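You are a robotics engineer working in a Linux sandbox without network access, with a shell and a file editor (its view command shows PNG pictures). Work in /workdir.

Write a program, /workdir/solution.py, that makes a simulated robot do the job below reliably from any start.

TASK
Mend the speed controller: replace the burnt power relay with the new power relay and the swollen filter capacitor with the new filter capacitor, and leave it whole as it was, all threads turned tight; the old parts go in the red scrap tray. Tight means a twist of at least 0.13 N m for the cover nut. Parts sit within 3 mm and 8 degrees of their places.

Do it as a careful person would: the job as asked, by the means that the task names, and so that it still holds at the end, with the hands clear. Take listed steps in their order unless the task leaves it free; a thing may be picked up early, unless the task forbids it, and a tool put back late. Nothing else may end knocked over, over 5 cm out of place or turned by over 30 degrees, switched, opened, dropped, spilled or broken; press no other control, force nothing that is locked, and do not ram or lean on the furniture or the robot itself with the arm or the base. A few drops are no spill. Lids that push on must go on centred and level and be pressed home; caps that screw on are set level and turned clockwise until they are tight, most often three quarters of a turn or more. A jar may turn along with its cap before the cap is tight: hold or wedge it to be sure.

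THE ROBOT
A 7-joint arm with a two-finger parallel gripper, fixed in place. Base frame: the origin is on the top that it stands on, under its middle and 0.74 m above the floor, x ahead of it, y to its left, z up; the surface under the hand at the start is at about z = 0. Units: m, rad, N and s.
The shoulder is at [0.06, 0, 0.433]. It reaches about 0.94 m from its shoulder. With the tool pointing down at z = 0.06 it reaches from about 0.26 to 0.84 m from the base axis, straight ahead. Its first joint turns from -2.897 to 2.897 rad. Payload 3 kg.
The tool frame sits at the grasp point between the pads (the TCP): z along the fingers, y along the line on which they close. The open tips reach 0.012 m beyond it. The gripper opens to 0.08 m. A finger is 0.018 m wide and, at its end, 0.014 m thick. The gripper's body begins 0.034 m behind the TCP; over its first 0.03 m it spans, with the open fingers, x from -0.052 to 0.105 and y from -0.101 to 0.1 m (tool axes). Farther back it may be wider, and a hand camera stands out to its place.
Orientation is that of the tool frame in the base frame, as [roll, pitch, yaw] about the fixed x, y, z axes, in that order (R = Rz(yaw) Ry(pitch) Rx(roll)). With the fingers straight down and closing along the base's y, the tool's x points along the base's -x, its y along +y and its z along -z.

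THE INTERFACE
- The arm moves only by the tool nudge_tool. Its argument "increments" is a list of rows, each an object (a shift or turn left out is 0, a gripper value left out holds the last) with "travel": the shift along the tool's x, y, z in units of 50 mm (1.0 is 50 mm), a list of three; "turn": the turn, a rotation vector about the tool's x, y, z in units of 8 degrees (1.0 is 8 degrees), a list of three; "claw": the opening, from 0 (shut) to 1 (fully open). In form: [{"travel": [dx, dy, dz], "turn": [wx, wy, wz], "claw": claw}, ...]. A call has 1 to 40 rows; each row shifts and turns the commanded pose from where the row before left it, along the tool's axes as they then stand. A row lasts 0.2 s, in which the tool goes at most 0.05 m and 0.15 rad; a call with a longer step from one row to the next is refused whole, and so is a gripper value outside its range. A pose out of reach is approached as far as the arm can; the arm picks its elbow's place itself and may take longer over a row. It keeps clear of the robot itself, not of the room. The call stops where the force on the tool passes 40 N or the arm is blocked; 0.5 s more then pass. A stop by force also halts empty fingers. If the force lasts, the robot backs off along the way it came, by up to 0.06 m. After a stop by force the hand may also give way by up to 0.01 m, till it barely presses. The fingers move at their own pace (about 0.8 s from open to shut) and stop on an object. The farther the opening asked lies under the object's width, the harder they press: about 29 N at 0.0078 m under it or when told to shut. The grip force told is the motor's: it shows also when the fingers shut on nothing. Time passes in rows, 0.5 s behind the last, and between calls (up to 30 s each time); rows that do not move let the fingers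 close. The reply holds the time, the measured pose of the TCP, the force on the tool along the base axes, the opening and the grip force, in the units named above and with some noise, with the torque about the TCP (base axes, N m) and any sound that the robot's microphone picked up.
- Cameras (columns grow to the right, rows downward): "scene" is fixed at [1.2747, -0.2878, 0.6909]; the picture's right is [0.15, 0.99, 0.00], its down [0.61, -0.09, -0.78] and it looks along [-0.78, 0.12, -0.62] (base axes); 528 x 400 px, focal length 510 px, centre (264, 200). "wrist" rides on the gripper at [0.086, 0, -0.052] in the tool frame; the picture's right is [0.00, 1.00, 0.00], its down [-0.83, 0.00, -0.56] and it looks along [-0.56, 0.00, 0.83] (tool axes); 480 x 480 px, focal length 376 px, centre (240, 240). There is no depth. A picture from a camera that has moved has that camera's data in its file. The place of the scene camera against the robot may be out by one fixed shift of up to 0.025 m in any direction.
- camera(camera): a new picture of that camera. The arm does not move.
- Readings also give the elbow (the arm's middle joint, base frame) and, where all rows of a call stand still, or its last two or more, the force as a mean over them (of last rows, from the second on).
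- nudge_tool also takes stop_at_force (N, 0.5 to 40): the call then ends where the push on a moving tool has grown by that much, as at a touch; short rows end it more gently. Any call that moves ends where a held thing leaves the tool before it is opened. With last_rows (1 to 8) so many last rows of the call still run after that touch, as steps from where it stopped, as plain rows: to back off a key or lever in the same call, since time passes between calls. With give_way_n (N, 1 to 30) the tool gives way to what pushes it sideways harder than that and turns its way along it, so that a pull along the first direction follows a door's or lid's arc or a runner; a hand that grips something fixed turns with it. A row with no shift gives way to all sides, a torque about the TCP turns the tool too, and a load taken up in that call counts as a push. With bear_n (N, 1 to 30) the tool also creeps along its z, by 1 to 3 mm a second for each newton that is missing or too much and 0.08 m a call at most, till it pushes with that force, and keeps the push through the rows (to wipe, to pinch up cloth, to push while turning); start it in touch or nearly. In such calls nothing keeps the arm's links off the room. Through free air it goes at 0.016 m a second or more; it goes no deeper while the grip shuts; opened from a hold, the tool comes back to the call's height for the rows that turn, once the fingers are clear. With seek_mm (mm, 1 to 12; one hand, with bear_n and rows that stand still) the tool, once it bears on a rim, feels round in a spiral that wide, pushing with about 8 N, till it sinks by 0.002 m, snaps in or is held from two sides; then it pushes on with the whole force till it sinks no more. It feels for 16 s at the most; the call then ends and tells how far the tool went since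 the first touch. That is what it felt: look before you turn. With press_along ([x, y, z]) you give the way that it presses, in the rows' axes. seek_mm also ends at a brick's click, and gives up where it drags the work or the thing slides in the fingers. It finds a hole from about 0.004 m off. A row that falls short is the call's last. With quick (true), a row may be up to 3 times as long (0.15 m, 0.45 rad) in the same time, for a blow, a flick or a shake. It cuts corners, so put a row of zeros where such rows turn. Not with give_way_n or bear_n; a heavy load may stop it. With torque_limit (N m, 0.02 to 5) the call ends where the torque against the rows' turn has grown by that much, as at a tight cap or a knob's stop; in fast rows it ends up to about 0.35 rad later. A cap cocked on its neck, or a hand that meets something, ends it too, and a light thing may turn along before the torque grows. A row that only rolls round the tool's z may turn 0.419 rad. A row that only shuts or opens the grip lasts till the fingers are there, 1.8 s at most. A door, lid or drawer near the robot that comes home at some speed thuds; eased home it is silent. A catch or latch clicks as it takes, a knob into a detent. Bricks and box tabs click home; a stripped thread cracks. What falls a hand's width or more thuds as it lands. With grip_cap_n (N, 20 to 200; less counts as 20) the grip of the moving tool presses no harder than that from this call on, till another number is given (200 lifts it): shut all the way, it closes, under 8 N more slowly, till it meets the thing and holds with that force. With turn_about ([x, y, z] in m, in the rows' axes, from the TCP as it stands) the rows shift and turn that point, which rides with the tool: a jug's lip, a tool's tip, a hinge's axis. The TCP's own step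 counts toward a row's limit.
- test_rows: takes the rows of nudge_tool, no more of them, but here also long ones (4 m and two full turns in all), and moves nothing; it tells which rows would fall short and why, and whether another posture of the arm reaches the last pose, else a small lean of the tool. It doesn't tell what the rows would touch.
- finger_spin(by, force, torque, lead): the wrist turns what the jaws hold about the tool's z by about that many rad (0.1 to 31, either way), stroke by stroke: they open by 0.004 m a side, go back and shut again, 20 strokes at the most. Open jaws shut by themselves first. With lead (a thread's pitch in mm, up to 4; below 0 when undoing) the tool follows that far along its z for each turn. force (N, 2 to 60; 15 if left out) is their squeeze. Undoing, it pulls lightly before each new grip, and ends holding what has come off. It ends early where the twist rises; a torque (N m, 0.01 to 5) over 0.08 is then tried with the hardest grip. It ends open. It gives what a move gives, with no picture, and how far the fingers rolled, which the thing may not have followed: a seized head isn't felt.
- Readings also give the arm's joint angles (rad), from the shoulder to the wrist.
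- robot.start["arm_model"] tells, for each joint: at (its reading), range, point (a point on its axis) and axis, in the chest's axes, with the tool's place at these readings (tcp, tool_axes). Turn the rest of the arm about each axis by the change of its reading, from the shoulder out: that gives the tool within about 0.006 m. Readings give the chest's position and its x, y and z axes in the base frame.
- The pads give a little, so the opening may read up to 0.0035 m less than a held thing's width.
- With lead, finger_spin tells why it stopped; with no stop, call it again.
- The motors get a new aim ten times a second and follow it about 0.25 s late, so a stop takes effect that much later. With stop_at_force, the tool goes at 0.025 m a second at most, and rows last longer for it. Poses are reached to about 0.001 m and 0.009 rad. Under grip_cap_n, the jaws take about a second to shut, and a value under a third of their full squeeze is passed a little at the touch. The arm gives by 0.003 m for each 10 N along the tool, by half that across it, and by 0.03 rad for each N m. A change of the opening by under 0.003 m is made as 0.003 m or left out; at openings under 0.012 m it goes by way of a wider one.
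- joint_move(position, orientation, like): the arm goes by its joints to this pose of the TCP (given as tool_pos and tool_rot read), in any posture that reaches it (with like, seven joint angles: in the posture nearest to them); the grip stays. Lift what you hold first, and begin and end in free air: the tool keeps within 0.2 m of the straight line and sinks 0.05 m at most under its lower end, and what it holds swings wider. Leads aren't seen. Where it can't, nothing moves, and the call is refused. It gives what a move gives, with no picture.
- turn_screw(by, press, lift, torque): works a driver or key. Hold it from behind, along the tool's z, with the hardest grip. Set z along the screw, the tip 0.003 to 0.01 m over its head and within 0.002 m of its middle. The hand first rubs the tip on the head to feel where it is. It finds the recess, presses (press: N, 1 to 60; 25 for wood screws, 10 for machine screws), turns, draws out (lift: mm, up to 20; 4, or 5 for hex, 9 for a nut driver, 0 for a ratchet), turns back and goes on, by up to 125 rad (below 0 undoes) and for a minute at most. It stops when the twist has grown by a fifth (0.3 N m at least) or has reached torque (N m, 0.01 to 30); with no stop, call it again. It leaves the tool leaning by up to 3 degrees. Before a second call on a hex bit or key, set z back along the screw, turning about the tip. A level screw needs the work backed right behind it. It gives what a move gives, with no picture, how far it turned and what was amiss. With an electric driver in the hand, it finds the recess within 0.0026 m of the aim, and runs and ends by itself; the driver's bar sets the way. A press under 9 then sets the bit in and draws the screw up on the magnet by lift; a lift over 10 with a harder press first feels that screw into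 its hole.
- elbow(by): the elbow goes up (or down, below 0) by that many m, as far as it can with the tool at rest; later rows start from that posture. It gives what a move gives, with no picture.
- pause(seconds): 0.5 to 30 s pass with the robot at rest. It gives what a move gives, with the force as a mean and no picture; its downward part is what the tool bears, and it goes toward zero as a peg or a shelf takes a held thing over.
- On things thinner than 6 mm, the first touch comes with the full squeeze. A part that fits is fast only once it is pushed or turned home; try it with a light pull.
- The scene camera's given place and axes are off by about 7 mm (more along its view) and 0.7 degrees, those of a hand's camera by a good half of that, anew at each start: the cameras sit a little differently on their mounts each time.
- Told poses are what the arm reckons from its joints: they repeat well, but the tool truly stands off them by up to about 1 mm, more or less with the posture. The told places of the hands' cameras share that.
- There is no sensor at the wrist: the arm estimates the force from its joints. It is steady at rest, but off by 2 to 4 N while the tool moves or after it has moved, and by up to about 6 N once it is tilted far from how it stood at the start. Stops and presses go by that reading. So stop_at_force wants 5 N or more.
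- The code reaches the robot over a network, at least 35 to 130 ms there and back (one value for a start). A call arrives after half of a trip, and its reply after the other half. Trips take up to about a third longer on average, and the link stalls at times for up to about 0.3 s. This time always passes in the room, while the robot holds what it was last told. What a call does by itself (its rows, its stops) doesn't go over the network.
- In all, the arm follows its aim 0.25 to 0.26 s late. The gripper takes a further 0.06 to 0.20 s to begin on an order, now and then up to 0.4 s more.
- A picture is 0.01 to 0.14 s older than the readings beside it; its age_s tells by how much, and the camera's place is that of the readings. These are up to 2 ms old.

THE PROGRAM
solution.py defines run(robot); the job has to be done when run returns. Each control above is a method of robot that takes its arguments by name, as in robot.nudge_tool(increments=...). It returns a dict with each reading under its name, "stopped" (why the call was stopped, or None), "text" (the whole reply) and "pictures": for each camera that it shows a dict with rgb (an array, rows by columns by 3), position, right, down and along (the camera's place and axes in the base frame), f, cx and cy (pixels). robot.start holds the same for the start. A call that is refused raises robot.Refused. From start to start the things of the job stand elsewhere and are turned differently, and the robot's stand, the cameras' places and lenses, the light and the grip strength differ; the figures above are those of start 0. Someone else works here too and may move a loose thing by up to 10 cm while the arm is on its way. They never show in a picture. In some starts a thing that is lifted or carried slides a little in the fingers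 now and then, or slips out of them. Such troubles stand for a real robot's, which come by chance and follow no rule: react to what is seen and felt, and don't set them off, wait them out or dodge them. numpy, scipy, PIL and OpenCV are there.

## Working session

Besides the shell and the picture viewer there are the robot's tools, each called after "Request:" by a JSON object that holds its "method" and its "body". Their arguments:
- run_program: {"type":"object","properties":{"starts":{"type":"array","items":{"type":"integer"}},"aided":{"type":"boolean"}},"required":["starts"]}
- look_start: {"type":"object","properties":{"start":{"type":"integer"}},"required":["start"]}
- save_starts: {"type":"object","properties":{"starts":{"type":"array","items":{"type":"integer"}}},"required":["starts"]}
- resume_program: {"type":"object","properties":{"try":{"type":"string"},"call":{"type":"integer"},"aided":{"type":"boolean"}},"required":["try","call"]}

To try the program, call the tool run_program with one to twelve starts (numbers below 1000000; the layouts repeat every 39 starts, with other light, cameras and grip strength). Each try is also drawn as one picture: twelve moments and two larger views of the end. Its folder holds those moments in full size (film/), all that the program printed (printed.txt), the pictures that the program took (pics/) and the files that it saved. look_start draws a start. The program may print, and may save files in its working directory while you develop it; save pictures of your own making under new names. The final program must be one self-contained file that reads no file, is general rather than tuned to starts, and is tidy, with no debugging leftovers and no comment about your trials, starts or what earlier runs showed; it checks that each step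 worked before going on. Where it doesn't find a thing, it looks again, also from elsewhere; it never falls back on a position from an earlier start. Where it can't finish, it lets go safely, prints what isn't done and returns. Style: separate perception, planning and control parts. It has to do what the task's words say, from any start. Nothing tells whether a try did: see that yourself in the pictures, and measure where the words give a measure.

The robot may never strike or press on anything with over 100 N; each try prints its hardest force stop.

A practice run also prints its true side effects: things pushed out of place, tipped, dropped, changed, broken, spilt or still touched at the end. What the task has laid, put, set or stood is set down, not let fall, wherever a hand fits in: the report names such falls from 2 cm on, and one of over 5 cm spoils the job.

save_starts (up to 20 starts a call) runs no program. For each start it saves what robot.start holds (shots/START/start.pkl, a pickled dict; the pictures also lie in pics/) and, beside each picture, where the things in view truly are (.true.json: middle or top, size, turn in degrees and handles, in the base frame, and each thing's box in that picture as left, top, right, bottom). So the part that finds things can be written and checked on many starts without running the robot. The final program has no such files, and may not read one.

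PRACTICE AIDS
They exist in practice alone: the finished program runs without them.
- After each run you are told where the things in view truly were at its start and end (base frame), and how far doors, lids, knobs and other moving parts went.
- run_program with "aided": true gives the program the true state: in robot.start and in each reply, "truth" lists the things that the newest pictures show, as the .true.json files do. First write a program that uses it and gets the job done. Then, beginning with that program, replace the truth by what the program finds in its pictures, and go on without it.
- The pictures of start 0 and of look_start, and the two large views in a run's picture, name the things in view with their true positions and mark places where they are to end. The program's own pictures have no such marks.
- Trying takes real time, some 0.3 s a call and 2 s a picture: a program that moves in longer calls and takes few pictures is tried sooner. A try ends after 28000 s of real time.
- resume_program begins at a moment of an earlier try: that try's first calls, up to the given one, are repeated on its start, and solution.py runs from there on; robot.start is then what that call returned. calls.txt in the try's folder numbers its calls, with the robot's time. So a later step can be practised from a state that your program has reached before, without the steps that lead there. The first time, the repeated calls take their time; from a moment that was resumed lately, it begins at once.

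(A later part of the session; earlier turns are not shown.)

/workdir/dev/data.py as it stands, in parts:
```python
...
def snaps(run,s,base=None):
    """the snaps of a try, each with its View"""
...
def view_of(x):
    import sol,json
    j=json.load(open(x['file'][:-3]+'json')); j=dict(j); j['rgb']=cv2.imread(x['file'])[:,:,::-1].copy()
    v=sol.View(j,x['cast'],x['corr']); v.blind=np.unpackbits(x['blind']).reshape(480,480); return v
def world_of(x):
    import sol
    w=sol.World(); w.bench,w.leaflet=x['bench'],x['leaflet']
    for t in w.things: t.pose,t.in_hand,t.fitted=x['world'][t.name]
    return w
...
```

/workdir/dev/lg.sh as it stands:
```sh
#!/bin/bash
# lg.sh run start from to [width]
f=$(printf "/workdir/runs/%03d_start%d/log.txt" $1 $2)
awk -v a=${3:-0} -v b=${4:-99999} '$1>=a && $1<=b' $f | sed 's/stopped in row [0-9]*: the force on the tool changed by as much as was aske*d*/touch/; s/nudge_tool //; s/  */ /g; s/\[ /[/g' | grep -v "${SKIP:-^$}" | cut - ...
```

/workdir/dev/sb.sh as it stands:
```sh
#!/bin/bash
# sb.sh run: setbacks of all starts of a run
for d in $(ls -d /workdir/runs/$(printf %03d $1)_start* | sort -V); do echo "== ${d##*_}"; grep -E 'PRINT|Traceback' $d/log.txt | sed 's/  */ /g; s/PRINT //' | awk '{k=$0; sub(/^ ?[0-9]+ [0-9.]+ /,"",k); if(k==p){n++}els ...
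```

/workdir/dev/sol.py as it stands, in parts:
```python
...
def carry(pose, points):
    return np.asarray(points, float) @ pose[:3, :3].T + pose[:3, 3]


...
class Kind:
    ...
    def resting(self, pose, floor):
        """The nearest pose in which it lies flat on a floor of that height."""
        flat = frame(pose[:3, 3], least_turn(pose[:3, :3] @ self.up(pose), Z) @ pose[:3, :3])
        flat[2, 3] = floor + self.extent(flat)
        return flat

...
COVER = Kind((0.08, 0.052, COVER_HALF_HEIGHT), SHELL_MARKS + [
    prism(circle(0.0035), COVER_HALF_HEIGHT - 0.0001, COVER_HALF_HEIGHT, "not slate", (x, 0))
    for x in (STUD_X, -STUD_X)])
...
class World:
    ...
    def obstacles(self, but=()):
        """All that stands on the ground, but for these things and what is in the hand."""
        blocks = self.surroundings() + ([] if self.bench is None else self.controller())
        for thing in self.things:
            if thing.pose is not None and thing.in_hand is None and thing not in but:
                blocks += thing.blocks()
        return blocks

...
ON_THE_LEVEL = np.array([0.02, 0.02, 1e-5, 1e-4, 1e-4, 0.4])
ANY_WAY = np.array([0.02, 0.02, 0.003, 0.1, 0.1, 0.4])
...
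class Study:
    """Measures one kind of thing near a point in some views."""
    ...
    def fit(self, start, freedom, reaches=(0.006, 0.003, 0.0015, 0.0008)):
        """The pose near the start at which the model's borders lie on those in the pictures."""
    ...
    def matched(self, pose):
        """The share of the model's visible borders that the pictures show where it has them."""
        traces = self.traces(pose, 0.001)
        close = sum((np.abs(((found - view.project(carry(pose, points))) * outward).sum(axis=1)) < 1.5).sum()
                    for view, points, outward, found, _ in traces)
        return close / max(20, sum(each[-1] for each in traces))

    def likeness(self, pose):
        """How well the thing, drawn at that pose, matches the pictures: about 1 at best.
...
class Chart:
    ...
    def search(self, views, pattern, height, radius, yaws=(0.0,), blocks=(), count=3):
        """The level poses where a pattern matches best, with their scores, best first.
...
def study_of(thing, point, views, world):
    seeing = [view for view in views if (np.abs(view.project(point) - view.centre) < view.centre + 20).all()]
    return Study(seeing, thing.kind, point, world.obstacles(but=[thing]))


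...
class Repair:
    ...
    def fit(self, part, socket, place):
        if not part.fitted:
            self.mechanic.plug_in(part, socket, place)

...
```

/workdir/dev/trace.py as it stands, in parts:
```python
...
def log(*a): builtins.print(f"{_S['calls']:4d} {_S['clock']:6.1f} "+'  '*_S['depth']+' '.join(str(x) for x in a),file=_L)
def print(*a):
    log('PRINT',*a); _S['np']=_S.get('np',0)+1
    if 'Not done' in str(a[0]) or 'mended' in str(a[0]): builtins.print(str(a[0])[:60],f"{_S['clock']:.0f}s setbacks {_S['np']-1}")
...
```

Request:
{"method": "run_program", "body": {"starts": [12,15,20,21,23,24,25,26,27,28,29,30], "aided": true}}

```text
start 12: the program ran to its end; ended at 1634 s after 1014 calls; force stops 0; side effects: none; picture: runs/026_start12/film.png
truly, at the start (base frame, m): vented cover middle [0.704, -0.371, 0.055], turned 135.0 degrees; cover nut middle [0.749, -0.416, 0.083], turned 135.0 degrees; cover nut middle [0.658, -0.326, 0.083], turned 135.0 degrees; new power relay middle [0.644, -0.246, 0.018], turned -161.0 degrees; new filter capacitor middle [0.576, -0.186, 0.019], turned -143.0 degrees; red scrap tray top [0.544, -0.262, 0.012], turned -45.0 degrees; scrap tray middle [0.544, -0.262, 0.019], turned 135.0 degrees
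truly, at the end (base frame, m): vented cover middle [0.702, -0.372, 0.055], turned 135.0 degrees; cover nut middle [0.747, -0.417, 0.083], turned 172.0 degrees; cover nut middle [0.657, -0.326, 0.083], turned -57.0 degrees; burnt power relay middle [0.565, -0.284, 0.026], turned 150.0 degrees; swollen filter capacitor middle [0.523, -0.242, 0.029], turned -94.0 degrees; red scrap tray top [0.544, -0.262, 0.012], turned -45.0 degrees; scrap tray middle [0.544, -0.262, 0.019], turned 135.0 degrees; speed controller base middle [0.702, -0.372, 0.045], turned 135.0 degrees; repair jig middle [0.71, -0.365, 0.006], turned 135.0 degrees; speed controller leaflet middle [0.52, -0.57, 0.133], turned 123.0 degrees; yellow bench cloth middle [0.252, -0.306, 0.024], its own corners [[0.227, -0.371, 0.002], [0.161, -0.313, 0.021], [0.242, -0.212, 0.014], [0.285, -0.43, 0.001]], 17% lying open
The controller is mended. 1634s setbacks 1

start 15: the program ran to its end; ended at 1460 s after 1034 calls; force stops 0; side effects: none; picture: runs/026_start15/film.png
truly, at the start (base frame, m): vented cover middle [0.66, 0.035, 0.055], turned 180.0 degrees; cover nut middle [0.724, 0.035, 0.083], turned -180.0 degrees; cover nut middle [0.596, 0.035, 0.083], turned -180.0 degrees; new power relay middle [0.792, 0.069, 0.018], turned 81.0 degrees; new filter capacitor middle [0.477, 0.137, 0.019], turned -99.0 degrees; red scrap tray top [0.47, 0.0, 0.012], turned 0.0 degrees; yellow bench cloth middle [0.295, -0.238, 0.024], its own corners [[0.323, -0.302, 0.002], [0.235, -0.307, 0.021], [0.221, -0.179, 0.014], [0.406, -0.303, 0.001]], 17% lying open; speed controller leaflet middle [0.659, -0.24, 0.133], turned 180.0 degrees; scrap tray middle [0.47, 0.0, 0.019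], turned 180.0 degrees
truly, at the end (base frame, m): vented cover middle [0.609, 0.159, 0.046], turned -169.0 degrees; cover nut middle [0.602, 0.206, 0.007], turned -34.0 degrees; new power relay middle [0.685, 0.055, 0.046], turned -179.0 degrees; new filter capacitor middle [0.635, 0.055, 0.047], turned 113.0 degrees; burnt power relay middle [0.442, 0.002, 0.026], turned -180.0 degrees; swollen filter capacitor middle [0.502, 0.001, 0.029], turned -60.0 degrees; red scrap tray top [0.471, -0.001, 0.012], turned -1.0 degrees; speed controller base middle [0.661, 0.035, 0.045], turned -180.0 degrees; repair jig middle [0.66, 0.045, 0.006], turned -180.0 degrees; scrap tray middle [0.471, -0.001, 0.019], turned 179.0 degrees; speed controller leaflet middle [0.659, -0.24, 0.133], turned 180.0 degrees
Not done: put the cover back; tighten the first nut; tighten 1460s setbacks 11

start 20: the program ran to its end; ended at 1329 s after 888 calls; force stops 0; side effects: none; picture: runs/026_start20/film.png
truly, at the start (base frame, m): vented cover middle [0.407, 0.527, 0.055], turned -135.0 degrees; cover nut middle [0.452, 0.572, 0.083], turned -135.0 degrees; cover nut middle [0.361, 0.481, 0.083], turned -135.0 degrees; new power relay middle [0.286, 0.471, 0.018], turned -83.0 degrees; new filter capacitor middle [0.186, 0.466, 0.019], turned -49.0 degrees; red scrap tray top [0.297, 0.368, 0.012], turned 45.0 degrees; speed controller leaflet middle [0.601, 0.372, 0.133], turned -132.0 degrees; yellow bench cloth middle [0.341, 0.075, 0.024], its own corners [[0.407, 0.05, 0.002], [0.348, -0.016, 0.021], [0.248, 0.065, 0.014], [0.466, 0.108, 0.001]], 17% lying open; scrap tray middle [0.297, 0.368, 0.019], turned -135.0 degrees
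truly, at the end (base frame, m): vented cover middle [0.405, 0.525, 0.055], turned -135.0 degrees; cover nut middle [0.451, 0.57, 0.083], turned -123.0 degrees; cover nut middle [0.36, 0.48, 0.083], turned 167.0 degrees; burnt power relay middle [0.317, 0.388, 0.026], turned -120.0 degrees; swollen filter capacitor middle [0.275, 0.346, 0.029], turned 180.0 degrees; red scrap tray top [0.296, 0.366, 0.012], turned 45.0 degrees; scrap tray middle [0.296, 0.366, 0.019], turned -135.0 degrees; speed controller base middle [0.406, 0.525, 0.045], turned -135.0 degrees; repair jig middle [0.399, 0.532, 0.006], turned -135.0 degrees; speed controller leaflet middle [0.601, 0.372, 0.133], turned -132.0 degrees; yellow bench cloth middle [0.341, 0.075, 0.024], its own corners [[0.407, 0.05, 0.002], [0.348, -0.016, 0.021], [0.248, 0.065, 0.014], [0.466, 0.108, 0.001]], 17% lying open
The controller is mended. 1329s setbacks 0

start 21: the program ran to its end; ended at 1587 s after 1063 calls; force stops 0; side effects: none; picture: runs/026_start21/film.png
truly, at the start (base frame, m): vented cover middle [0.407, 0.668, 0.055], turned -135.0 degrees; cover nut middle [0.452, 0.713, 0.083], turned -135.0 degrees; cover nut middle [0.361, 0.623, 0.083], turned -135.0 degrees; new power relay middle [0.455, 0.574, 0.018], turned 70.0 degrees; new filter capacitor middle [0.147, 0.689, 0.011], turned 105.0 degrees; red scrap tray top [0.241, 0.539, 0.012], turned -1.0 degrees; yellow bench cloth middle [0.341, 0.217, 0.024], its own corners [[0.407, 0.191, 0.002], [0.348, 0.126, 0.021], [0.248, 0.207, 0.014], [0.466, 0.249, 0.001]], 17% lying open; scrap tray middle [0.241, 0.539, 0.019], turned 179.0 degrees; speed controller leaflet middle [0.589, 0.451, 0.133], turned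 -138.0 degrees
truly, at the end (base frame, m): vented cover middle [0.409, 0.669, 0.055], turned -135.0 degrees; cover nut middle [0.454, 0.714, 0.083], turned -13.0 degrees; cover nut middle [0.363, 0.623, 0.083], turned 166.0 degrees; burnt power relay middle [0.274, 0.54, 0.026], turned 0.0 degrees; swollen filter capacitor middle [0.214, 0.541, 0.029], turned -60.0 degrees; red scrap tray top [0.242, 0.54, 0.012], turned -1.0 degrees; scrap tray middle [0.242, 0.54, 0.019], turned 179.0 degrees; speed controller base middle [0.408, 0.669, 0.045], turned -135.0 degrees; repair jig middle [0.401, 0.676, 0.006], turned -135.0 degrees; speed controller leaflet middle [0.589, 0.451, 0.133], turned -138.0 degrees; yellow bench cloth middle [0.341, 0.217, 0.024], its own corners [[0.407, 0.191, 0.002], [0.348, 0.126, 0.021], [0.248, 0.207, 0.014], [0.466, 0.249, 0.001]], 17% lying open
The controller is mended. 1587s setbacks 1

start 23: the program ran to its end; ended at 1652 s after 1031 calls; force stops 0; side effects: none; picture: runs/026_start23/film.png
truly, at the start (base frame, m): vented cover middle [0.704, -0.371, 0.055], turned 135.0 degrees; cover nut middle [0.749, -0.416, 0.083], turned 135.0 degrees; cover nut middle [0.658, -0.326, 0.083], turned 135.0 degrees; new power relay middle [0.777, -0.243, 0.014], turned 42.0 degrees; new filter capacitor middle [0.634, -0.162, 0.019], turned -173.0 degrees; red scrap tray top [0.536, -0.266, 0.012], turned -9.0 degrees; yellow bench cloth middle [0.252, -0.306, 0.024], its own corners [[0.227, -0.371, 0.002], [0.161, -0.313, 0.021], [0.242, -0.212, 0.014], [0.285, -0.43, 0.001]], 17% lying open; scrap tray middle [0.536, -0.266, 0.019], turned 171.0 degrees; speed controller leaflet middle [0.537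, -0.56, 0.133], turned 136.0 degrees; speed controller base middle [0.704, -0.371, 0.045], turned 135.0 degrees; repair jig middle [0.711, -0.364, 0.006], turned 135.0 degrees
truly, at the end (base frame, m): vented cover middle [0.705, -0.372, 0.055], turned 135.0 degrees; cover nut middle [0.749, -0.417, 0.083], turned 61.0 degrees; cover nut middle [0.659, -0.326, 0.083], turned -90.0 degrees; burnt power relay middle [0.565, -0.271, 0.026], turned 180.0 degrees; swollen filter capacitor middle [0.506, -0.262, 0.029], turned 120.0 degrees; red scrap tray top [0.537, -0.266, 0.012], turned -9.0 degrees; scrap tray middle [0.537, -0.266, 0.019], turned 171.0 degrees; speed controller base middle [0.704, -0.372, 0.045], turned 135.0 degrees; repair jig middle [0.711, -0.365, 0.006], turned 135.0 degrees; speed controller leaflet middle [0.537, -0.56, 0.133], turned 136.0 degrees; yellow bench cloth middle [0.252, -0.306, 0.024], its own corners [[0.227, -0.371, 0.002], [0.161, -0.313, 0.021], [0.242, -0.212, 0.014], [0.285, -0.43, 0.001]], 17% lying open
The controller is mended. 1652s setbacks 1

start 24: the program ran to its end; ended at 1480 s after 982 calls; force stops 0; side effects: none; picture: runs/026_start24/film.png
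truly, at the start (base frame, m): vented cover middle [0.442, 0.633, 0.055], turned -135.0 degrees; cover nut middle [0.487, 0.678, 0.083], turned -135.0 degrees; cover nut middle [0.397, 0.588, 0.083], turned -135.0 degrees; new power relay middle [0.332, 0.717, 0.016], turned -137.0 degrees; new filter capacitor middle [0.243, 0.542, 0.023], turned -135.0 degrees; red scrap tray top [0.332, 0.474, 0.012], turned 45.0 degrees; scrap tray middle [0.332, 0.474, 0.019], turned -135.0 degrees; speed controller base middle [0.442, 0.633, 0.045], turned -135.0 degrees; repair jig middle [0.435, 0.64, 0.006], turned -135.0 degrees
truly, at the end (base frame, m): vented cover middle [0.443, 0.634, 0.055], turned -135.0 degrees; cover nut middle [0.488, 0.679, 0.083], turned 164.0 degrees; cover nut middle [0.397, 0.589, 0.083], turned 21.0 degrees; burnt power relay middle [0.355, 0.495, 0.026], turned 30.0 degrees; swollen filter capacitor middle [0.311, 0.455, 0.029], turned -1.0 degrees; red scrap tray top [0.333, 0.475, 0.012], turned 45.0 degrees; scrap tray middle [0.333, 0.475, 0.019], turned -135.0 degrees; speed controller base middle [0.443, 0.634, 0.045], turned -135.0 degrees; repair jig middle [0.436, 0.641, 0.006], turned -135.0 degrees; speed controller leaflet middle [0.591, 0.44, 0.133], turned -137.0 degrees; yellow bench cloth middle [0.376, 0.182, 0.024], its own corners [[0.442, 0.156, 0.002], [0.383, 0.09, 0.021], [0.283, 0.171, 0.014], [0.501, 0.214, 0.001]], 17% lying open
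The controller is mended. 1480s setbacks 0

start 25: the program ran to its end; ended at 1248 s after 839 calls; force stops 0; side effects: none; picture: runs/026_start25/film.png
truly, at the start (base frame, m): vented cover middle [0.371, 0.562, 0.055], turned -135.0 degrees; cover nut middle [0.416, 0.607, 0.083], turned -135.0 degrees; cover nut middle [0.326, 0.517, 0.083], turned -135.0 degrees; new power relay middle [0.503, 0.588, 0.018], turned -60.0 degrees; new filter capacitor middle [0.173, 0.471, 0.023], turned -135.0 degrees; red scrap tray top [0.262, 0.403, 0.012], turned 45.0 degrees; scrap tray middle [0.262, 0.403, 0.019], turned -135.0 degrees; speed controller base middle [0.371, 0.562, 0.045], turned -135.0 degrees; repair jig middle [0.364, 0.569, 0.006], turned -135.0 degrees
truly, at the end (base frame, m): vented cover middle [0.371, 0.559, 0.055], turned -135.0 degrees; cover nut middle [0.416, 0.605, 0.083], turned 52.0 degrees; cover nut middle [0.325, 0.515, 0.083], turned 101.0 degrees; burnt power relay middle [0.282, 0.423, 0.026], turned -121.0 degrees; swollen filter capacitor middle [0.238, 0.379, 0.029], turned -180.0 degrees; red scrap tray top [0.261, 0.402, 0.012], turned 45.0 degrees; scrap tray middle [0.261, 0.402, 0.019], turned -135.0 degrees; speed controller base middle [0.371, 0.56, 0.045], turned -135.0 degrees; repair jig middle [0.364, 0.568, 0.006], turned -135.0 degrees; speed controller leaflet middle [0.529, 0.382, 0.133], turned -136.0 degrees; yellow bench cloth middle [0.306, 0.111, 0.024], its own corners [[0.371, 0.085, 0.002], [0.313, 0.02, 0.021], [0.212, 0.101, 0.014], [0.43, 0.144, 0.001]], 17% lying open
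The controller is mended. 1247s setbacks 1

start 26: the program ran to its end; ended at 1302 s after 901 calls; force stops 0; side effects: none; picture: runs/026_start26/film.png
truly, at the start (base frame, m): vented cover middle [0.633, -0.301, 0.055], turned 135.0 degrees; cover nut middle [0.678, -0.346, 0.083], turned 135.0 degrees; cover nut middle [0.588, -0.255, 0.083], turned 135.0 degrees; new power relay middle [0.713, -0.398, 0.018], turned 66.0 degrees; new filter capacitor middle [0.52, -0.074, 0.019], turned -152.0 degrees; red scrap tray top [0.474, -0.191, 0.012], turned -45.0 degrees; scrap tray middle [0.474, -0.191, 0.019], turned 135.0 degrees; speed controller base middle [0.633, -0.301, 0.045], turned 135.0 degrees; repair jig middle [0.64, -0.293, 0.006], turned 135.0 degrees
truly, at the end (base frame, m): vented cover middle [0.63, -0.3, 0.055], turned 135.0 degrees; cover nut middle [0.676, -0.345, 0.083], turned 20.0 degrees; cover nut middle [0.586, -0.255, 0.083], turned 66.0 degrees; burnt power relay middle [0.492, -0.211, 0.026], turned 120.0 degrees; swollen filter capacitor middle [0.451, -0.168, 0.029], turned 90.0 degrees; red scrap tray top [0.472, -0.19, 0.012], turned -45.0 degrees; scrap tray middle [0.472, -0.19, 0.019], turned 135.0 degrees; speed controller base middle [0.631, -0.3, 0.045], turned 135.0 degrees; repair jig middle [0.638, -0.293, 0.006], turned 135.0 degrees; speed controller leaflet middle [0.426, -0.504, 0.133], turned 126.0 degrees; yellow bench cloth middle [0.182, -0.235, 0.024], its own corners [[0.156, -0.301, 0.002], [0.09, -0.242, 0.021], [0.171, -0.141, 0.014], [0.214, -0.36, 0.001]], 17% lying open
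The controller is mended. 1302s setbacks 0

start 27: the program ran to its end; ended at 1418 s after 1000 calls; force stops 0; side effects: none; picture: runs/026_start27/film.png
truly, at the start (base frame, m): vented cover middle [0.61, 0.085, 0.055], turned 180.0 degrees; cover nut middle [0.674, 0.085, 0.083], turned -180.0 degrees; cover nut middle [0.546, 0.085, 0.083], turned -180.0 degrees; new power relay middle [0.734, 0.107, 0.018], turned 67.0 degrees; new filter capacitor middle [0.426, 0.166, 0.019], turned -108.0 degrees; red scrap tray top [0.42, 0.05, 0.012], turned 0.0 degrees; speed controller base middle [0.61, 0.085, 0.045], turned 180.0 degrees; repair jig middle [0.61, 0.095, 0.006], turned 180.0 degrees; scrap tray middle [0.42, 0.05, 0.019], turned 180.0 degrees
truly, at the end (base frame, m): vented cover middle [0.608, 0.085, 0.055], turned 180.0 degrees; cover nut middle [0.673, 0.084, 0.083], turned -13.0 degrees; cover nut middle [0.545, 0.085, 0.083], turned -96.0 degrees; burnt power relay middle [0.39, 0.05, 0.026], turned 0.0 degrees; swollen filter capacitor middle [0.45, 0.05, 0.029], turned 118.0 degrees; red scrap tray top [0.419, 0.05, 0.012], turned 0.0 degrees; scrap tray middle [0.419, 0.05, 0.019], turned 180.0 degrees; speed controller base middle [0.609, 0.085, 0.045], turned 180.0 degrees; repair jig middle [0.609, 0.095, 0.006], turned 180.0 degrees; speed controller leaflet middle [0.595, -0.214, 0.133], turned 178.0 degrees; yellow bench cloth middle [0.245, -0.188, 0.024], its own corners [[0.273, -0.252, 0.002], [0.185, -0.257, 0.021], [0.171, -0.129, 0.014], [0.356, -0.253, 0.001]], 17% lying open
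The controller is mended. 1418s setbacks 2

start 28: the program ran to its end; ended at 1430 s after 901 calls; force stops 0; side effects: none; picture: runs/026_start28/film.png
truly, at the start (base frame, m): vented cover middle [0.477, 0.597, 0.055], turned -135.0 degrees; cover nut middle [0.523, 0.643, 0.083], turned -135.0 degrees; cover nut middle [0.432, 0.552, 0.083], turned -135.0 degrees; new power relay middle [0.298, 0.643, 0.01], turned 122.0 degrees; new filter capacitor middle [0.234, 0.503, 0.019], turned -40.0 degrees; red scrap tray top [0.339, 0.425, 0.012], turned -137.0 degrees; yellow bench cloth middle [0.412, 0.146, 0.024], its own corners [[0.478, 0.121, 0.002], [0.419, 0.055, 0.021], [0.318, 0.136, 0.014], [0.537, 0.179, 0.001]], 17% lying open
truly, at the end (base frame, m): vented cover middle [0.476, 0.597, 0.055], turned -135.0 degrees; cover nut middle [0.522, 0.642, 0.083], turned -121.0 degrees; cover nut middle [0.431, 0.552, 0.083], turned 170.0 degrees; burnt power relay middle [0.359, 0.446, 0.026], turned 29.0 degrees; swollen filter capacitor middle [0.316, 0.406, 0.029], turned 0.0 degrees; red scrap tray top [0.338, 0.425, 0.012], turned -137.0 degrees; scrap tray middle [0.338, 0.425, 0.019], turned 43.0 degrees; speed controller base middle [0.476, 0.597, 0.045], turned -135.0 degrees; repair jig middle [0.47, 0.604, 0.006], turned -135.0 degrees; yellow bench cloth middle [0.412, 0.146, 0.024], its own corners [[0.478, 0.121, 0.002], [0.419, 0.055, 0.021], [0.318, 0.136, 0.014], [0.537, 0.179, 0.001]], 17% lying open; speed controller leaflet middle [0.679, 0.438, 0.133], turned -132.0 degrees
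The controller is mended. 1430s setbacks 0

start 29: the program ran to its end; ended at 1455 s after 1008 calls; force stops 0; side effects: none; picture: runs/026_start29/film.png
truly, at the start (base frame, m): vented cover middle [0.336, 0.668, 0.055], turned -135.0 degrees; cover nut middle [0.382, 0.713, 0.083], turned -135.0 degrees; cover nut middle [0.291, 0.623, 0.083], turned -135.0 degrees; new power relay middle [0.349, 0.562, 0.018], turned -79.0 degrees; new filter capacitor middle [0.1, 0.604, 0.019], turned 29.0 degrees; red scrap tray top [0.204, 0.523, 0.012], turned 134.0 degrees; scrap tray middle [0.204, 0.523, 0.019], turned -46.0 degrees; yellow bench cloth middle [0.271, 0.217, 0.024], its own corners [[0.337, 0.191, 0.002], [0.278, 0.126, 0.021], [0.177, 0.207, 0.014], [0.396, 0.249, 0.001]], 17% lying open
truly, at the end (base frame, m): vented cover middle [0.336, 0.667, 0.055], turned -135.0 degrees; cover nut middle [0.381, 0.712, 0.083], turned -70.0 degrees; cover nut middle [0.29, 0.622, 0.083], turned -6.0 degrees; burnt power relay middle [0.181, 0.544, 0.026], turned -60.0 degrees; swollen filter capacitor middle [0.224, 0.501, 0.029], turned -91.0 degrees; red scrap tray top [0.203, 0.523, 0.012], turned 134.0 degrees; scrap tray middle [0.203, 0.523, 0.019], turned -46.0 degrees; speed controller base middle [0.335, 0.667, 0.045], turned -135.0 degrees; repair jig middle [0.329, 0.675, 0.006], turned -135.0 degrees; speed controller leaflet middle [0.527, 0.463, 0.133], turned -147.0 degrees; yellow bench cloth middle [0.271, 0.217, 0.024], its own corners [[0.337, 0.191, 0.002], [0.278, 0.126, 0.021], [0.177, 0.207, 0.014], [0.396, 0.249, 0.001]], 17% lying open
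The controller is mended. 1455s setbacks 0

start 30: the program ran to its end; ended at 1319 s after 935 calls; force stops 1, the hardest at 40 N; side effects: none; picture: runs/026_start30/film.png
truly, at the start (base frame, m): vented cover middle [0.66, 0.235, 0.055], turned 180.0 degrees; cover nut middle [0.724, 0.235, 0.083], turned -180.0 degrees; cover nut middle [0.596, 0.235, 0.083], turned -180.0 degrees; new power relay middle [0.728, 0.324, 0.018], turned -15.0 degrees; new filter capacitor middle [0.425, 0.306, 0.019], turned -104.0 degrees; red scrap tray top [0.47, 0.2, 0.012], turned 0.0 degrees; scrap tray middle [0.47, 0.2, 0.019], turned 180.0 degrees
truly, at the end (base frame, m): vented cover middle [0.661, 0.236, 0.055], turned 180.0 degrees; cover nut middle [0.725, 0.236, 0.083], turned -34.0 degrees; cover nut middle [0.597, 0.236, 0.083], turned 11.0 degrees; burnt power relay middle [0.5, 0.2, 0.026], turned 0.0 degrees; swollen filter capacitor middle [0.439, 0.2, 0.029], turned 120.0 degrees; red scrap tray top [0.471, 0.201, 0.012], turned 0.0 degrees; scrap tray middle [0.471, 0.201, 0.019], turned 180.0 degrees; speed controller base middle [0.661, 0.236, 0.045], turned 180.0 degrees; repair jig middle [0.661, 0.246, 0.006], turned 180.0 degrees; speed controller leaflet middle [0.631, -0.024, 0.133], turned 178.0 degrees; yellow bench cloth middle [0.295, -0.038, 0.024], its own corners [[0.323, -0.102, 0.002], [0.235, -0.107, 0.021], [0.221, 0.021, 0.014], [0.406, -0.103, 0.001]], 17% lying open
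The controller is mended. 1319s setbacks 1
```

```bash
cd /workdir && dev/sb.sh 26; for s in 12 20 21 23 24 25 26 27 28 29 30; do echo -n "$s: "; grep resisting_twist runs/026_start$s/log.txt | awk '{printf "%s ", $NF}'; echo; done
```

```text
== start12
209 take off the cover: the cover slipped out of the fingers
== start15
175 take off the cover: the cover slipped out of the fingers x2
267 scrap the burnt relay: the burnt relay slipped out of the fingers
365 fit the new relay: the new relay slipped out of the fingers
723 put the cover back: the cover slipped out of the fingers x2
817 put the cover back: the cover is not where it was x5
1032 Not done: put the cover back; tighten the first nut; tighten
== start20
== start21
552 put the cover back: the cover does not go down
== start23
263 scrap the burnt relay: the burnt relay slipped out of the fingers
== start24
== start25
236 fit the new relay: the new relay is not where it was
== start26
== start27
301 fit the new relay: the new relay slipped out of the fingers
455 fit the new capacitor: the new capacitor is not where it was
== start28
== start29
== start30
386 fit the new capacitor: the new capacitor is not where it was
12: 0.042 0.389 0.106 0.381 
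20: 0.025 0.380 0.083 0.383 
21: 0.064 0.328 0.181 0.376 
23: -0.006 0.331 0.097 0.457 
24: 0.044 0.245 0.084 0.260 
25: -0.028 0.272 0.025 0.261 
26: 0.139 0.272 0.078 0.283 
27: 0.017 0.194 0.072 0.292 
28: 0.158 0.322 0.081 0.391 
29: 0.053 0.256 0.072 0.253 
30: 0.069 0.305 0.106 0.283 
```

```bash
cd /workdir && SKIP='lower\|release' dev/lg.sh 26 15 690 880 190
```

```text
 698 988.8 take_stock cover [359.9 -131.1 28. ] up0 yaw70 err[0.3 -1. 0. ] t0 | scrap tray [189.8 35.3 19. ] up0 yaw0 err[-0.4 0.8 -0. ] t0 | first nut [60.4 -170.1 6.5] up0 yaw30 err[-1.1 -
 698 988.8 refit_cover
 704 999.5 measure_fixture [-1. -0.7 31.7] up0 yaw-0 moved [1. 0.7 -0.3] m0.87
 704 999.5 take_upright cover
 704 999.5 inspect cover
 713 1012.3 = cover [360.9 -131.8 28. ] up0 yaw70 err[0.4 0.5 0. ] t0
 713 1012.3 pick cover
 717 1016.5 recheck cover [360.6 -131.1 28. ] up0 yaw70 err[0.7 -0.2 0. ] t0 m0.92
 721 1022.8 grip o0.0399 f28.4 tilt-8 askew0 planned[5.3 0.1 41.3]
 722 1024.4 ! stopped in row 6: the held thing left the tool; the commanded pose is F [0.5, 2.6, 0.0] z 0.1045 o 0.0115
 723 1025.3 PRINT put the cover back: the cover slipped out of the fingers
 723 1025.3 let_go
 736 1040.3 take_stock cover [360. -132.8 28. ] up0 yaw70 err[1.3 0.6 0. ] t0 | scrap tray [190.8 36.1 19. ] up0 yaw0 err[-0.4 0.8 -0. ] t0 | first nut [61.5 -169.3 6.5] up0 yaw30 err[-1.1 -
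 736 1040.3 refit_cover
 742 1050.6 measure_fixture [0. -0.1 31.5] up0 yaw-0 moved [-0. 0.1 -0.5] m0.84
 742 1050.6 take_upright cover
 742 1050.6 inspect cover
 751 1063.3 = cover [360.3 -132.5 28. ] up0 yaw70 err[0.9 0.4 0. ] t0
 751 1063.3 pick cover
 755 1067.8 recheck cover [359.9 -131.9 28. ] up0 yaw70 err[1.3 -0.3 0. ] t0 m0.94
 759 1074.3 grip o0.0399 f29.0 tilt0 askew0 planned[0.5 -0.3 42. ]
 762 1076.8 measure_load [-1.7 0.7 41.2] pitch1.1 m0.71 cover [359.4 -130. 63.7] up1 yaw70 err[0.8 -2. 0.7] t0
 763 1079.3 ! joint_move the held thing left the tool; the commanded pose is now the measured o F [-0.3, -0.4, -0.2] z 0.1475 o 0.0
 764 1080.3 PRINT put the cover back: the cover slipped out of the fingers
 764 1080.3 let_go
 777 1092.9 take_stock cover [52.5 -124.2 39.5] up4 yaw12 err[0.8 0.2 0.4] t3 | scrap tray [190.8 36.3 19. ] up0 yaw0 err[-0.4 0.8 -0. ] t0 | first nut LOST | second nut [-38.9 -168.9 6.5] u
 786 1103.5 take_stock cover [52.5 -124.2 39.5] up4 yaw12 err[0.8 0.2 0.4] t3 | scrap tray [190.8 36.3 19. ] up0 yaw0 err[-0.4 0.8 -0. ] t0 | first nut LOST | second nut [-38.9 -168.9 6.5] u
 795 1114.2 take_stock cover [52.5 -124.2 39.5] up4 yaw12 err[0.8 0.2 0.4] t3 | scrap tray [190.8 36.3 19. ] up0 yaw0 err[-0.4 0.8 -0. ] t0 | first nut LOST | second nut [-38.9 -168.9 6.5] u
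 804 1127.5 take_stock cover [52.5 -124.2 39.5] up4 yaw12 err[0.8 0.2 0.4] t3 | scrap tray [190.8 36.3 19. ] up0 yaw0 | first nut LOST | second nut [-38.9 -168.9 6.5] up0 yaw-60 err[0.2 -0.1
 804 1127.5 inspect cover
 813 1147.7 = cover [52.6 -122.5 36. ] up0 yaw11 err[0.6 -1. -3. ] t3
 813 1147.7 pick cover
 817 1155.4 PRINT put the cover back: the cover is not where it was
 817 1155.4 let_go
 830 1169.1 take_stock cover [52.4 -124. 39.2] up4 yaw12 err[0.9 0.1 0.2] t3 | scrap tray [190.8 36.3 19. ] up0 yaw0 err[-0.4 0.8 -0. ] t0 | first nut LOST | second nut [-38.9 -168.9 6.5] up
 839 1179.6 take_stock cover [52.4 -124. 39.2] up4 yaw12 err[0.9 0.1 0.2] t3 | scrap tray [190.8 36.3 19. ] up0 yaw0 err[-0.4 0.8 -0. ] t0 | first nut LOST | second nut [-38.9 -168.9 6.5] up
 848 1190.3 take_stock cover [52.4 -124. 39.2] up4 yaw12 err[0.9 0.1 0.2] t3 | scrap tray [190.8 36.3 19. ] up0 yaw0 err[-0.4 0.8 -0. ] t0 | first nut LOST | second nut [-38.9 -168.9 6.5] up
 857 1203.6 take_stock cover [52.4 -124. 39.2] up4 yaw12 err[0.9 0.1 0.2] t3 | scrap tray [190.8 36.3 19. ] up0 yaw0 | first nut LOST | second nut [-38.9 -168.9 6.5] up0 yaw-60 err[0.2 -0.1 
 857 1203.6 inspect cover
 866 1223.8 = cover [52.5 -122.5 36. ] up0 yaw12 err[0.7 -1.1 -3. ] t3
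 866 1223.8 pick cover
 870 1231.2 PRINT put the cover back: the cover is not where it was
 870 1231.2 let_go
```

View /workdir/runs/026_start15/film.png

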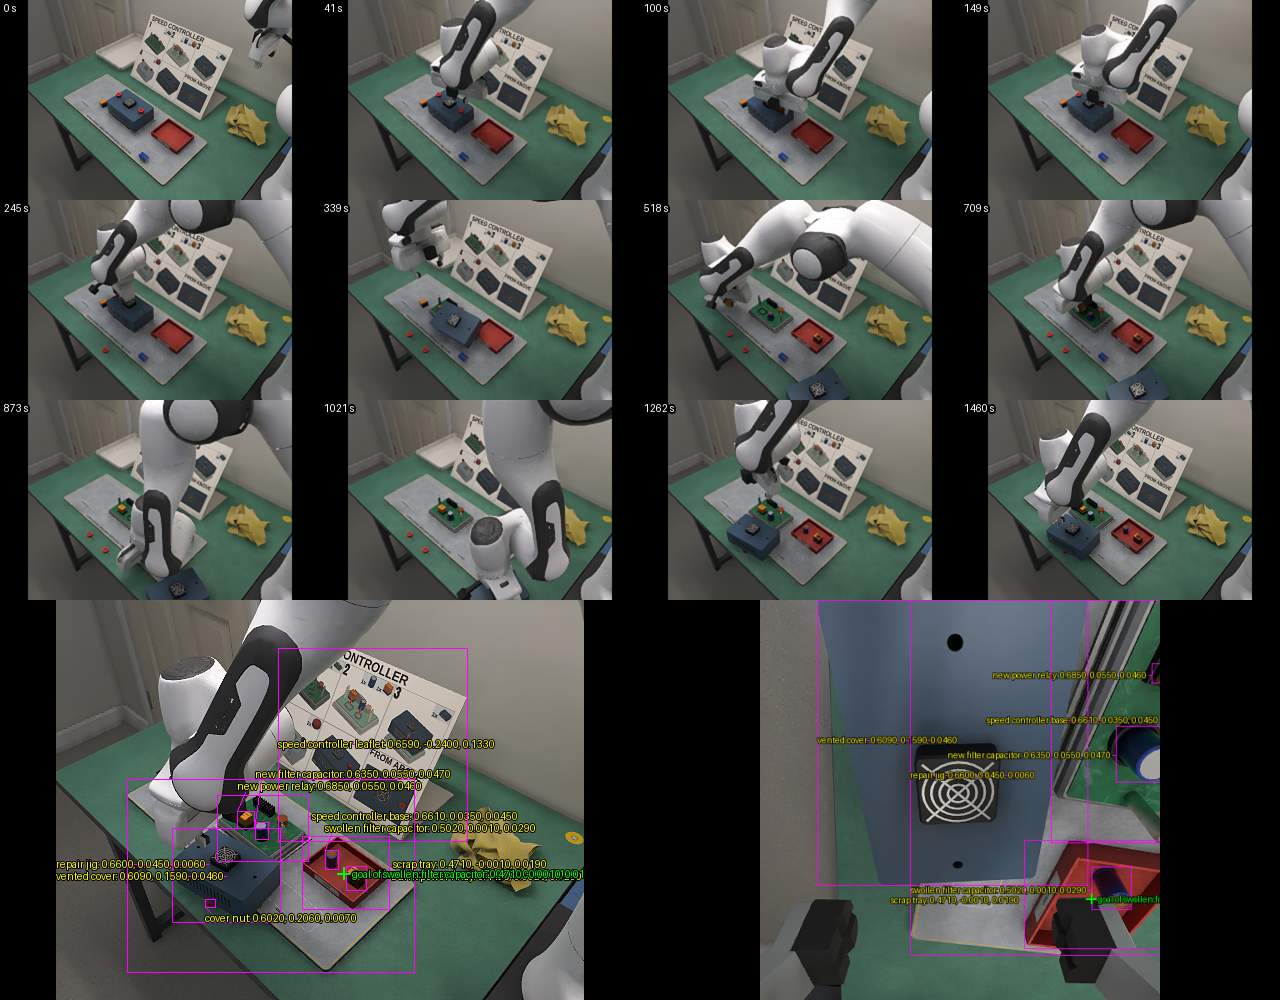

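```bash
cd /workdir/dev && cat > t16.py <<'EOF'
from data import *
from sol import *
np.set_printoptions(precision=1,suppress=True)
S=[x for x in snaps(26,15) if 805<=x['call']<=813]; w=world_of(S[-1]); views=[view_of(x) for x in S]; t=w.cover
tr=[q for x in S for q in x['truth'] if q['name']=='vented cover'][0]
st=study_of(t,t.place,views,w); free=st.fit(t.pose,ANY_WAY,(0.007,0.004,0.002,0.001)); flat=st.fit(COVER.resting(free,0.008),ON_THE_LEVEL,(0.002,0.001))
for p in (free,flat): print((carry(p,0.007*Z)-tr['centre'])*1000,np.degrees(np.arccos(min(1,p[2,2]))),st.matched(p),st.likeness(p))
x=[x for x in snaps(26,15) if x['call']==817][0]; v=view_of(x); st=Study([v],COVER,t.place,w.obstacles(but=[t]))
for p in (free,flat):
    for fr in (ON_THE_LEVEL,ANY_WAY):
        q=st.fit(p,fr); print((carry(q,0.007*Z)-tr['centre'])*1000,np.degrees(np.arccos(min(1,q[2,2]))),st.matched(q))
EOF
python3 t16.py; cd ..; SKIP='take_stock' dev/lg.sh 26 21 500 600 170
```

```text
[ 0.4 -0.1 -0.2] 2.6301256791572243 0.8607594936708861 (np.float32(0.9529336), np.float32(1.0120881))
[ 0.6 -1.  -3. ] 0.00014313891389964879 0.5650349650349651 (np.float32(0.94323593), np.float32(1.0126308))
[ 1.  -0.4 -0.2] 2.630307133495987 0.8825214899713467
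[ 0.8 -0.4 -0.4] 3.0110026454546546 0.8563218390804598
[-1.  -1.8 -3. ] 1.7908907090463366e-05 0.3855072463768116
[ 0.8 -0.4 -0.5] 3.006952695540787 0.853448275862069
 500 805.2 STEP put the cover back
 510 815.3 refit_cover
 516 825.9 measure_fixture [-0.6 0.6 31.1] up0 yaw-0 moved [0.9 0.1 -0.9] m0.89
 516 825.9 take_upright cover
 516 825.9 inspect cover
 525 837.7 = cover [370.9 -117.5 28. ] up0 yaw-110 err[1.3 -0.3 -0. ] t0
 525 837.7 pick cover
 529 843.1 recheck cover [370.7 -117.3 28. ] up0 yaw-110 err[1.5 -0.2 -0. ] t0 m0.92
 532 848.0 lower left 0.6 off[-0.1 0.1] F[-1.6, 0.2, -0.3]
 533 849.7 grip o0.0398 f36.1 tilt-0 askew0 planned[0. -0.2 42.5]
 536 852.2 measure_load [-2.2 0.5 41.8] pitch0.7 m0.83 cover [370.8 -119.7 62.8] up1 yaw-110 err[-1.2 1.2 -0.2] t0
 541 859.1 measure_load [-2.1 0.5 41.9] pitch0.6 m0.82 cover [-0. 0.1 123.1] up0 yaw-0 err[-0.1 -1.7 0.1] t1
 544 864.1 lower left 0.5 off[0.2 0.5] F[-0.7, -0.4, -3.8]
 549 870.1 ! touch F [-0.9, -1.0, -2.6] z 0.0989 o 0.0398
 550 871.5 ! touch F [-1.2, -1.2, -2.3] z 0.0982 o 0.0398
 550 871.5 lower left 8.3 off[-0.5 -0.5] F[-1.2, -1.2, -2.3]
 552 872.2 measure_load [-2.3 0.5 41.8] pitch1.0 m0.90 cover [0.9 0.2 56.8] up1 yaw-0 err[-0.5 -1.4 -0.2] t0
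 552 872.2 PRINT put the cover back: the cover does not go down
 552 872.2 let_go
 556 875.8 measure_load [-2.2 0.5 41.9] pitch0.8 m0.82 cover [-0.2 -0.4 117.3] up0 yaw0 err[-0.2 -1.3 0.3] t0
 556 875.8 put_down
 561 883.2 measure_load [-2.3 0.5 41.9] pitch0.8 m0.85 cover [360.1 -129.7 63.2] up0 yaw-110 err[-0.7 0.9 0.2] t1
 563 886.8 ! touch F [-0.7, 0.5, -4.0] z 0.0709 o 0.0398
 563 886.8 lower left 0.9 off[0.3 0.4] F[-0.7, 0.5, -4.0]
 564 887.9 release [359.7 -128.4 70.9] up179 yaw70
 575 898.0 refit_cover
 581 907.2 measure_fixture [-0. 0.2 31.2] up0 yaw-0 moved [0.2 -0.1 -0.8] m0.89
 581 907.2 take_upright cover
 581 907.2 inspect cover
 590 918.9 = cover [359.2 -128. 28. ] up0 yaw-110 err[1.3 0.4 -0. ] t0
 590 918.9 pick cover
 594 924.5 recheck cover [359. -128. 28.] up0 yaw-110 err[1.3 0.6 -0. ] t0 m0.95
 597 929.5 lower left 0.3 off[-0.2 0.1] F[-0.4, 0.4, -0.4]
 598 930.8 grip o0.0398 f35.8 tilt0 askew0 planned[-0.2 0.3 42.2]
```

```bash
cd /workdir; grep -B3 -A8 -E '40 N|passed 40|force on the tool pas' runs/026_start30/log.txt | cut -c1-170 | head -40; grep -E '^ *[0-9]+ +[0-9.]+ +! ' runs/026_start30/log.txt | grep -v "changed by as much" | cut -c1-200 | head
```

```text
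 581  862.6     measure_fixture [64.1  0.1 80.7] up0 yaw-0 moved [-0.1 -0.1 -2.3] m0.86
 583  863.5     measure_load [-1.3  0.5  8.5] pitch0.1 m0.88 first nut [ 64.1  -0.4 147.8] up0 yaw-23 err[-0.6  1.  -1.2] t0
 586  868.3     lower left -0.0 off[-0.3  0.2] F[0.3, 1.8, 0.7]
 588  870.9     ! nudge_tool stopped in row 5: the force on the tool passed its limit at 40 N (the    F [0.0, 1.5, 0.4] z 0.0968 o 0.0208
 588  870.9     lower left 0.3 off[-1.2 -0.5] F[0.0, 1.5, 0.4]
 590  874.9   tighten first nut
 593  883.4     stroke -3.6 off[-0.3 -0.5 -0.6] F[-3.1, 1.4, 2.2] o0.021
 594  883.4       nut [(0.087, 3.0, 0)]
 597  892.7     stroke -3.6 off[-0.3 -0.6 -1.1] F[0.3, 1.6, 1.0] o0.0212
 598  892.7       nut [(0.086, 157.0, 0)]
 601  901.6     stroke -3.6 off[-0.4 -0.9 -0.4] F[0.2, 0.5, 1.7] o0.0212
 602  901.6       nut [(0.086, -50.0, 0)]
 205  351.3     ! nudge_tool  pop  F [3.3, 1.3, -0.5] z 0.0897 o 0.0194
 359  555.5     ! nudge_tool  pop  F [1.2, 1.0, 0.2] z 0.0924 o 0.0208
 588  870.9     ! nudge_tool stopped in row 5: the force on the tool passed its limit at 40 N (the    F [0.0, 1.5, 0.4] z 0.0968 o 0.0208
```

```bash
cd /workdir; cat > dev/nutyaw.py <<'EOF'
import sys,re,glob
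for d in sorted(glob.glob(f'/workdir/runs/{int(sys.argv[1]):03d}_start*'),key=lambda d:int(d.split('start')[-1])):
    out=[];cur=None
    for l in open(d+'/log.txt'):
        if ' tighten ' in l and 'STEP' not in l and 'PRINT' not in l: cur=[];out.append(cur)
        m=re.search(r'stroke (-[\d.]+)',l)
        if m: b=-float(m.group(1))
        m=re.search(r'nut \[\(([\d.]+), (-?[\d.]+), (\d+)',l)
        if m and cur is not None: cur.append((b,float(m.group(2))))
    for c in out:
        s=[];tot=0
        for (b0,y0),(b,y) in zip(c,c[1:]):
            s.append(f'{(y0-y)%360:.0f}' if b>0.5 else f'[{(y0-y+180)%360-180:.0f}]')
        print(d.split('start')[-1],f'span {c[0][0]*57.3:.0f} n{len(c)}:',' '.join(s[-7:]))
EOF
python3 dev/nutyaw.py 26
```

```text
12 span 206 n13: 207 206 206 206 111 1 [0]
12 span 92 n27: 92 92 92 62 5 1 [0]
20 span 206 n13: 206 206 206 207 100 1 [0]
20 span 206 n13: 207 207 207 207 124 2 [0]
21 span 206 n13: 207 207 207 206 145 1 [0]
21 span 92 n27: 92 92 93 44 2 1 [0]
23 span 206 n13: 207 206 208 207 96 1 [1]
23 span 80 n30: 80 81 80 68 2 1 [0]
24 span 206 n13: 206 208 207 206 77 1 [0]
24 span 92 n27: 92 92 92 52 2 0 [1]
25 span 206 n13: 207 208 208 207 85 2 [0]
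25 span 206 n13: 206 205 204 207 94 1 [0]
26 span 206 n13: 207 205 204 207 85 2 [0]
26 span 206 n13: 207 206 205 205 95 2 [0]
27 span 206 n13: 206 207 208 207 79 2 [0]
27 span 206 n13: 205 206 208 207 83 2 [0]
28 span 206 n13: 206 204 207 207 95 2 [0]
28 span 149 n17: 149 149 149 149 69 2 [0]
29 span 206 n13: 207 207 209 208 78 1 [0]
29 span 206 n13: 208 207 207 207 86 2 [0]
30 span 206 n13: 207 207 207 207 85 2 [0]
30 span 206 n13: 207 208 207 207 87 2 [0]
```

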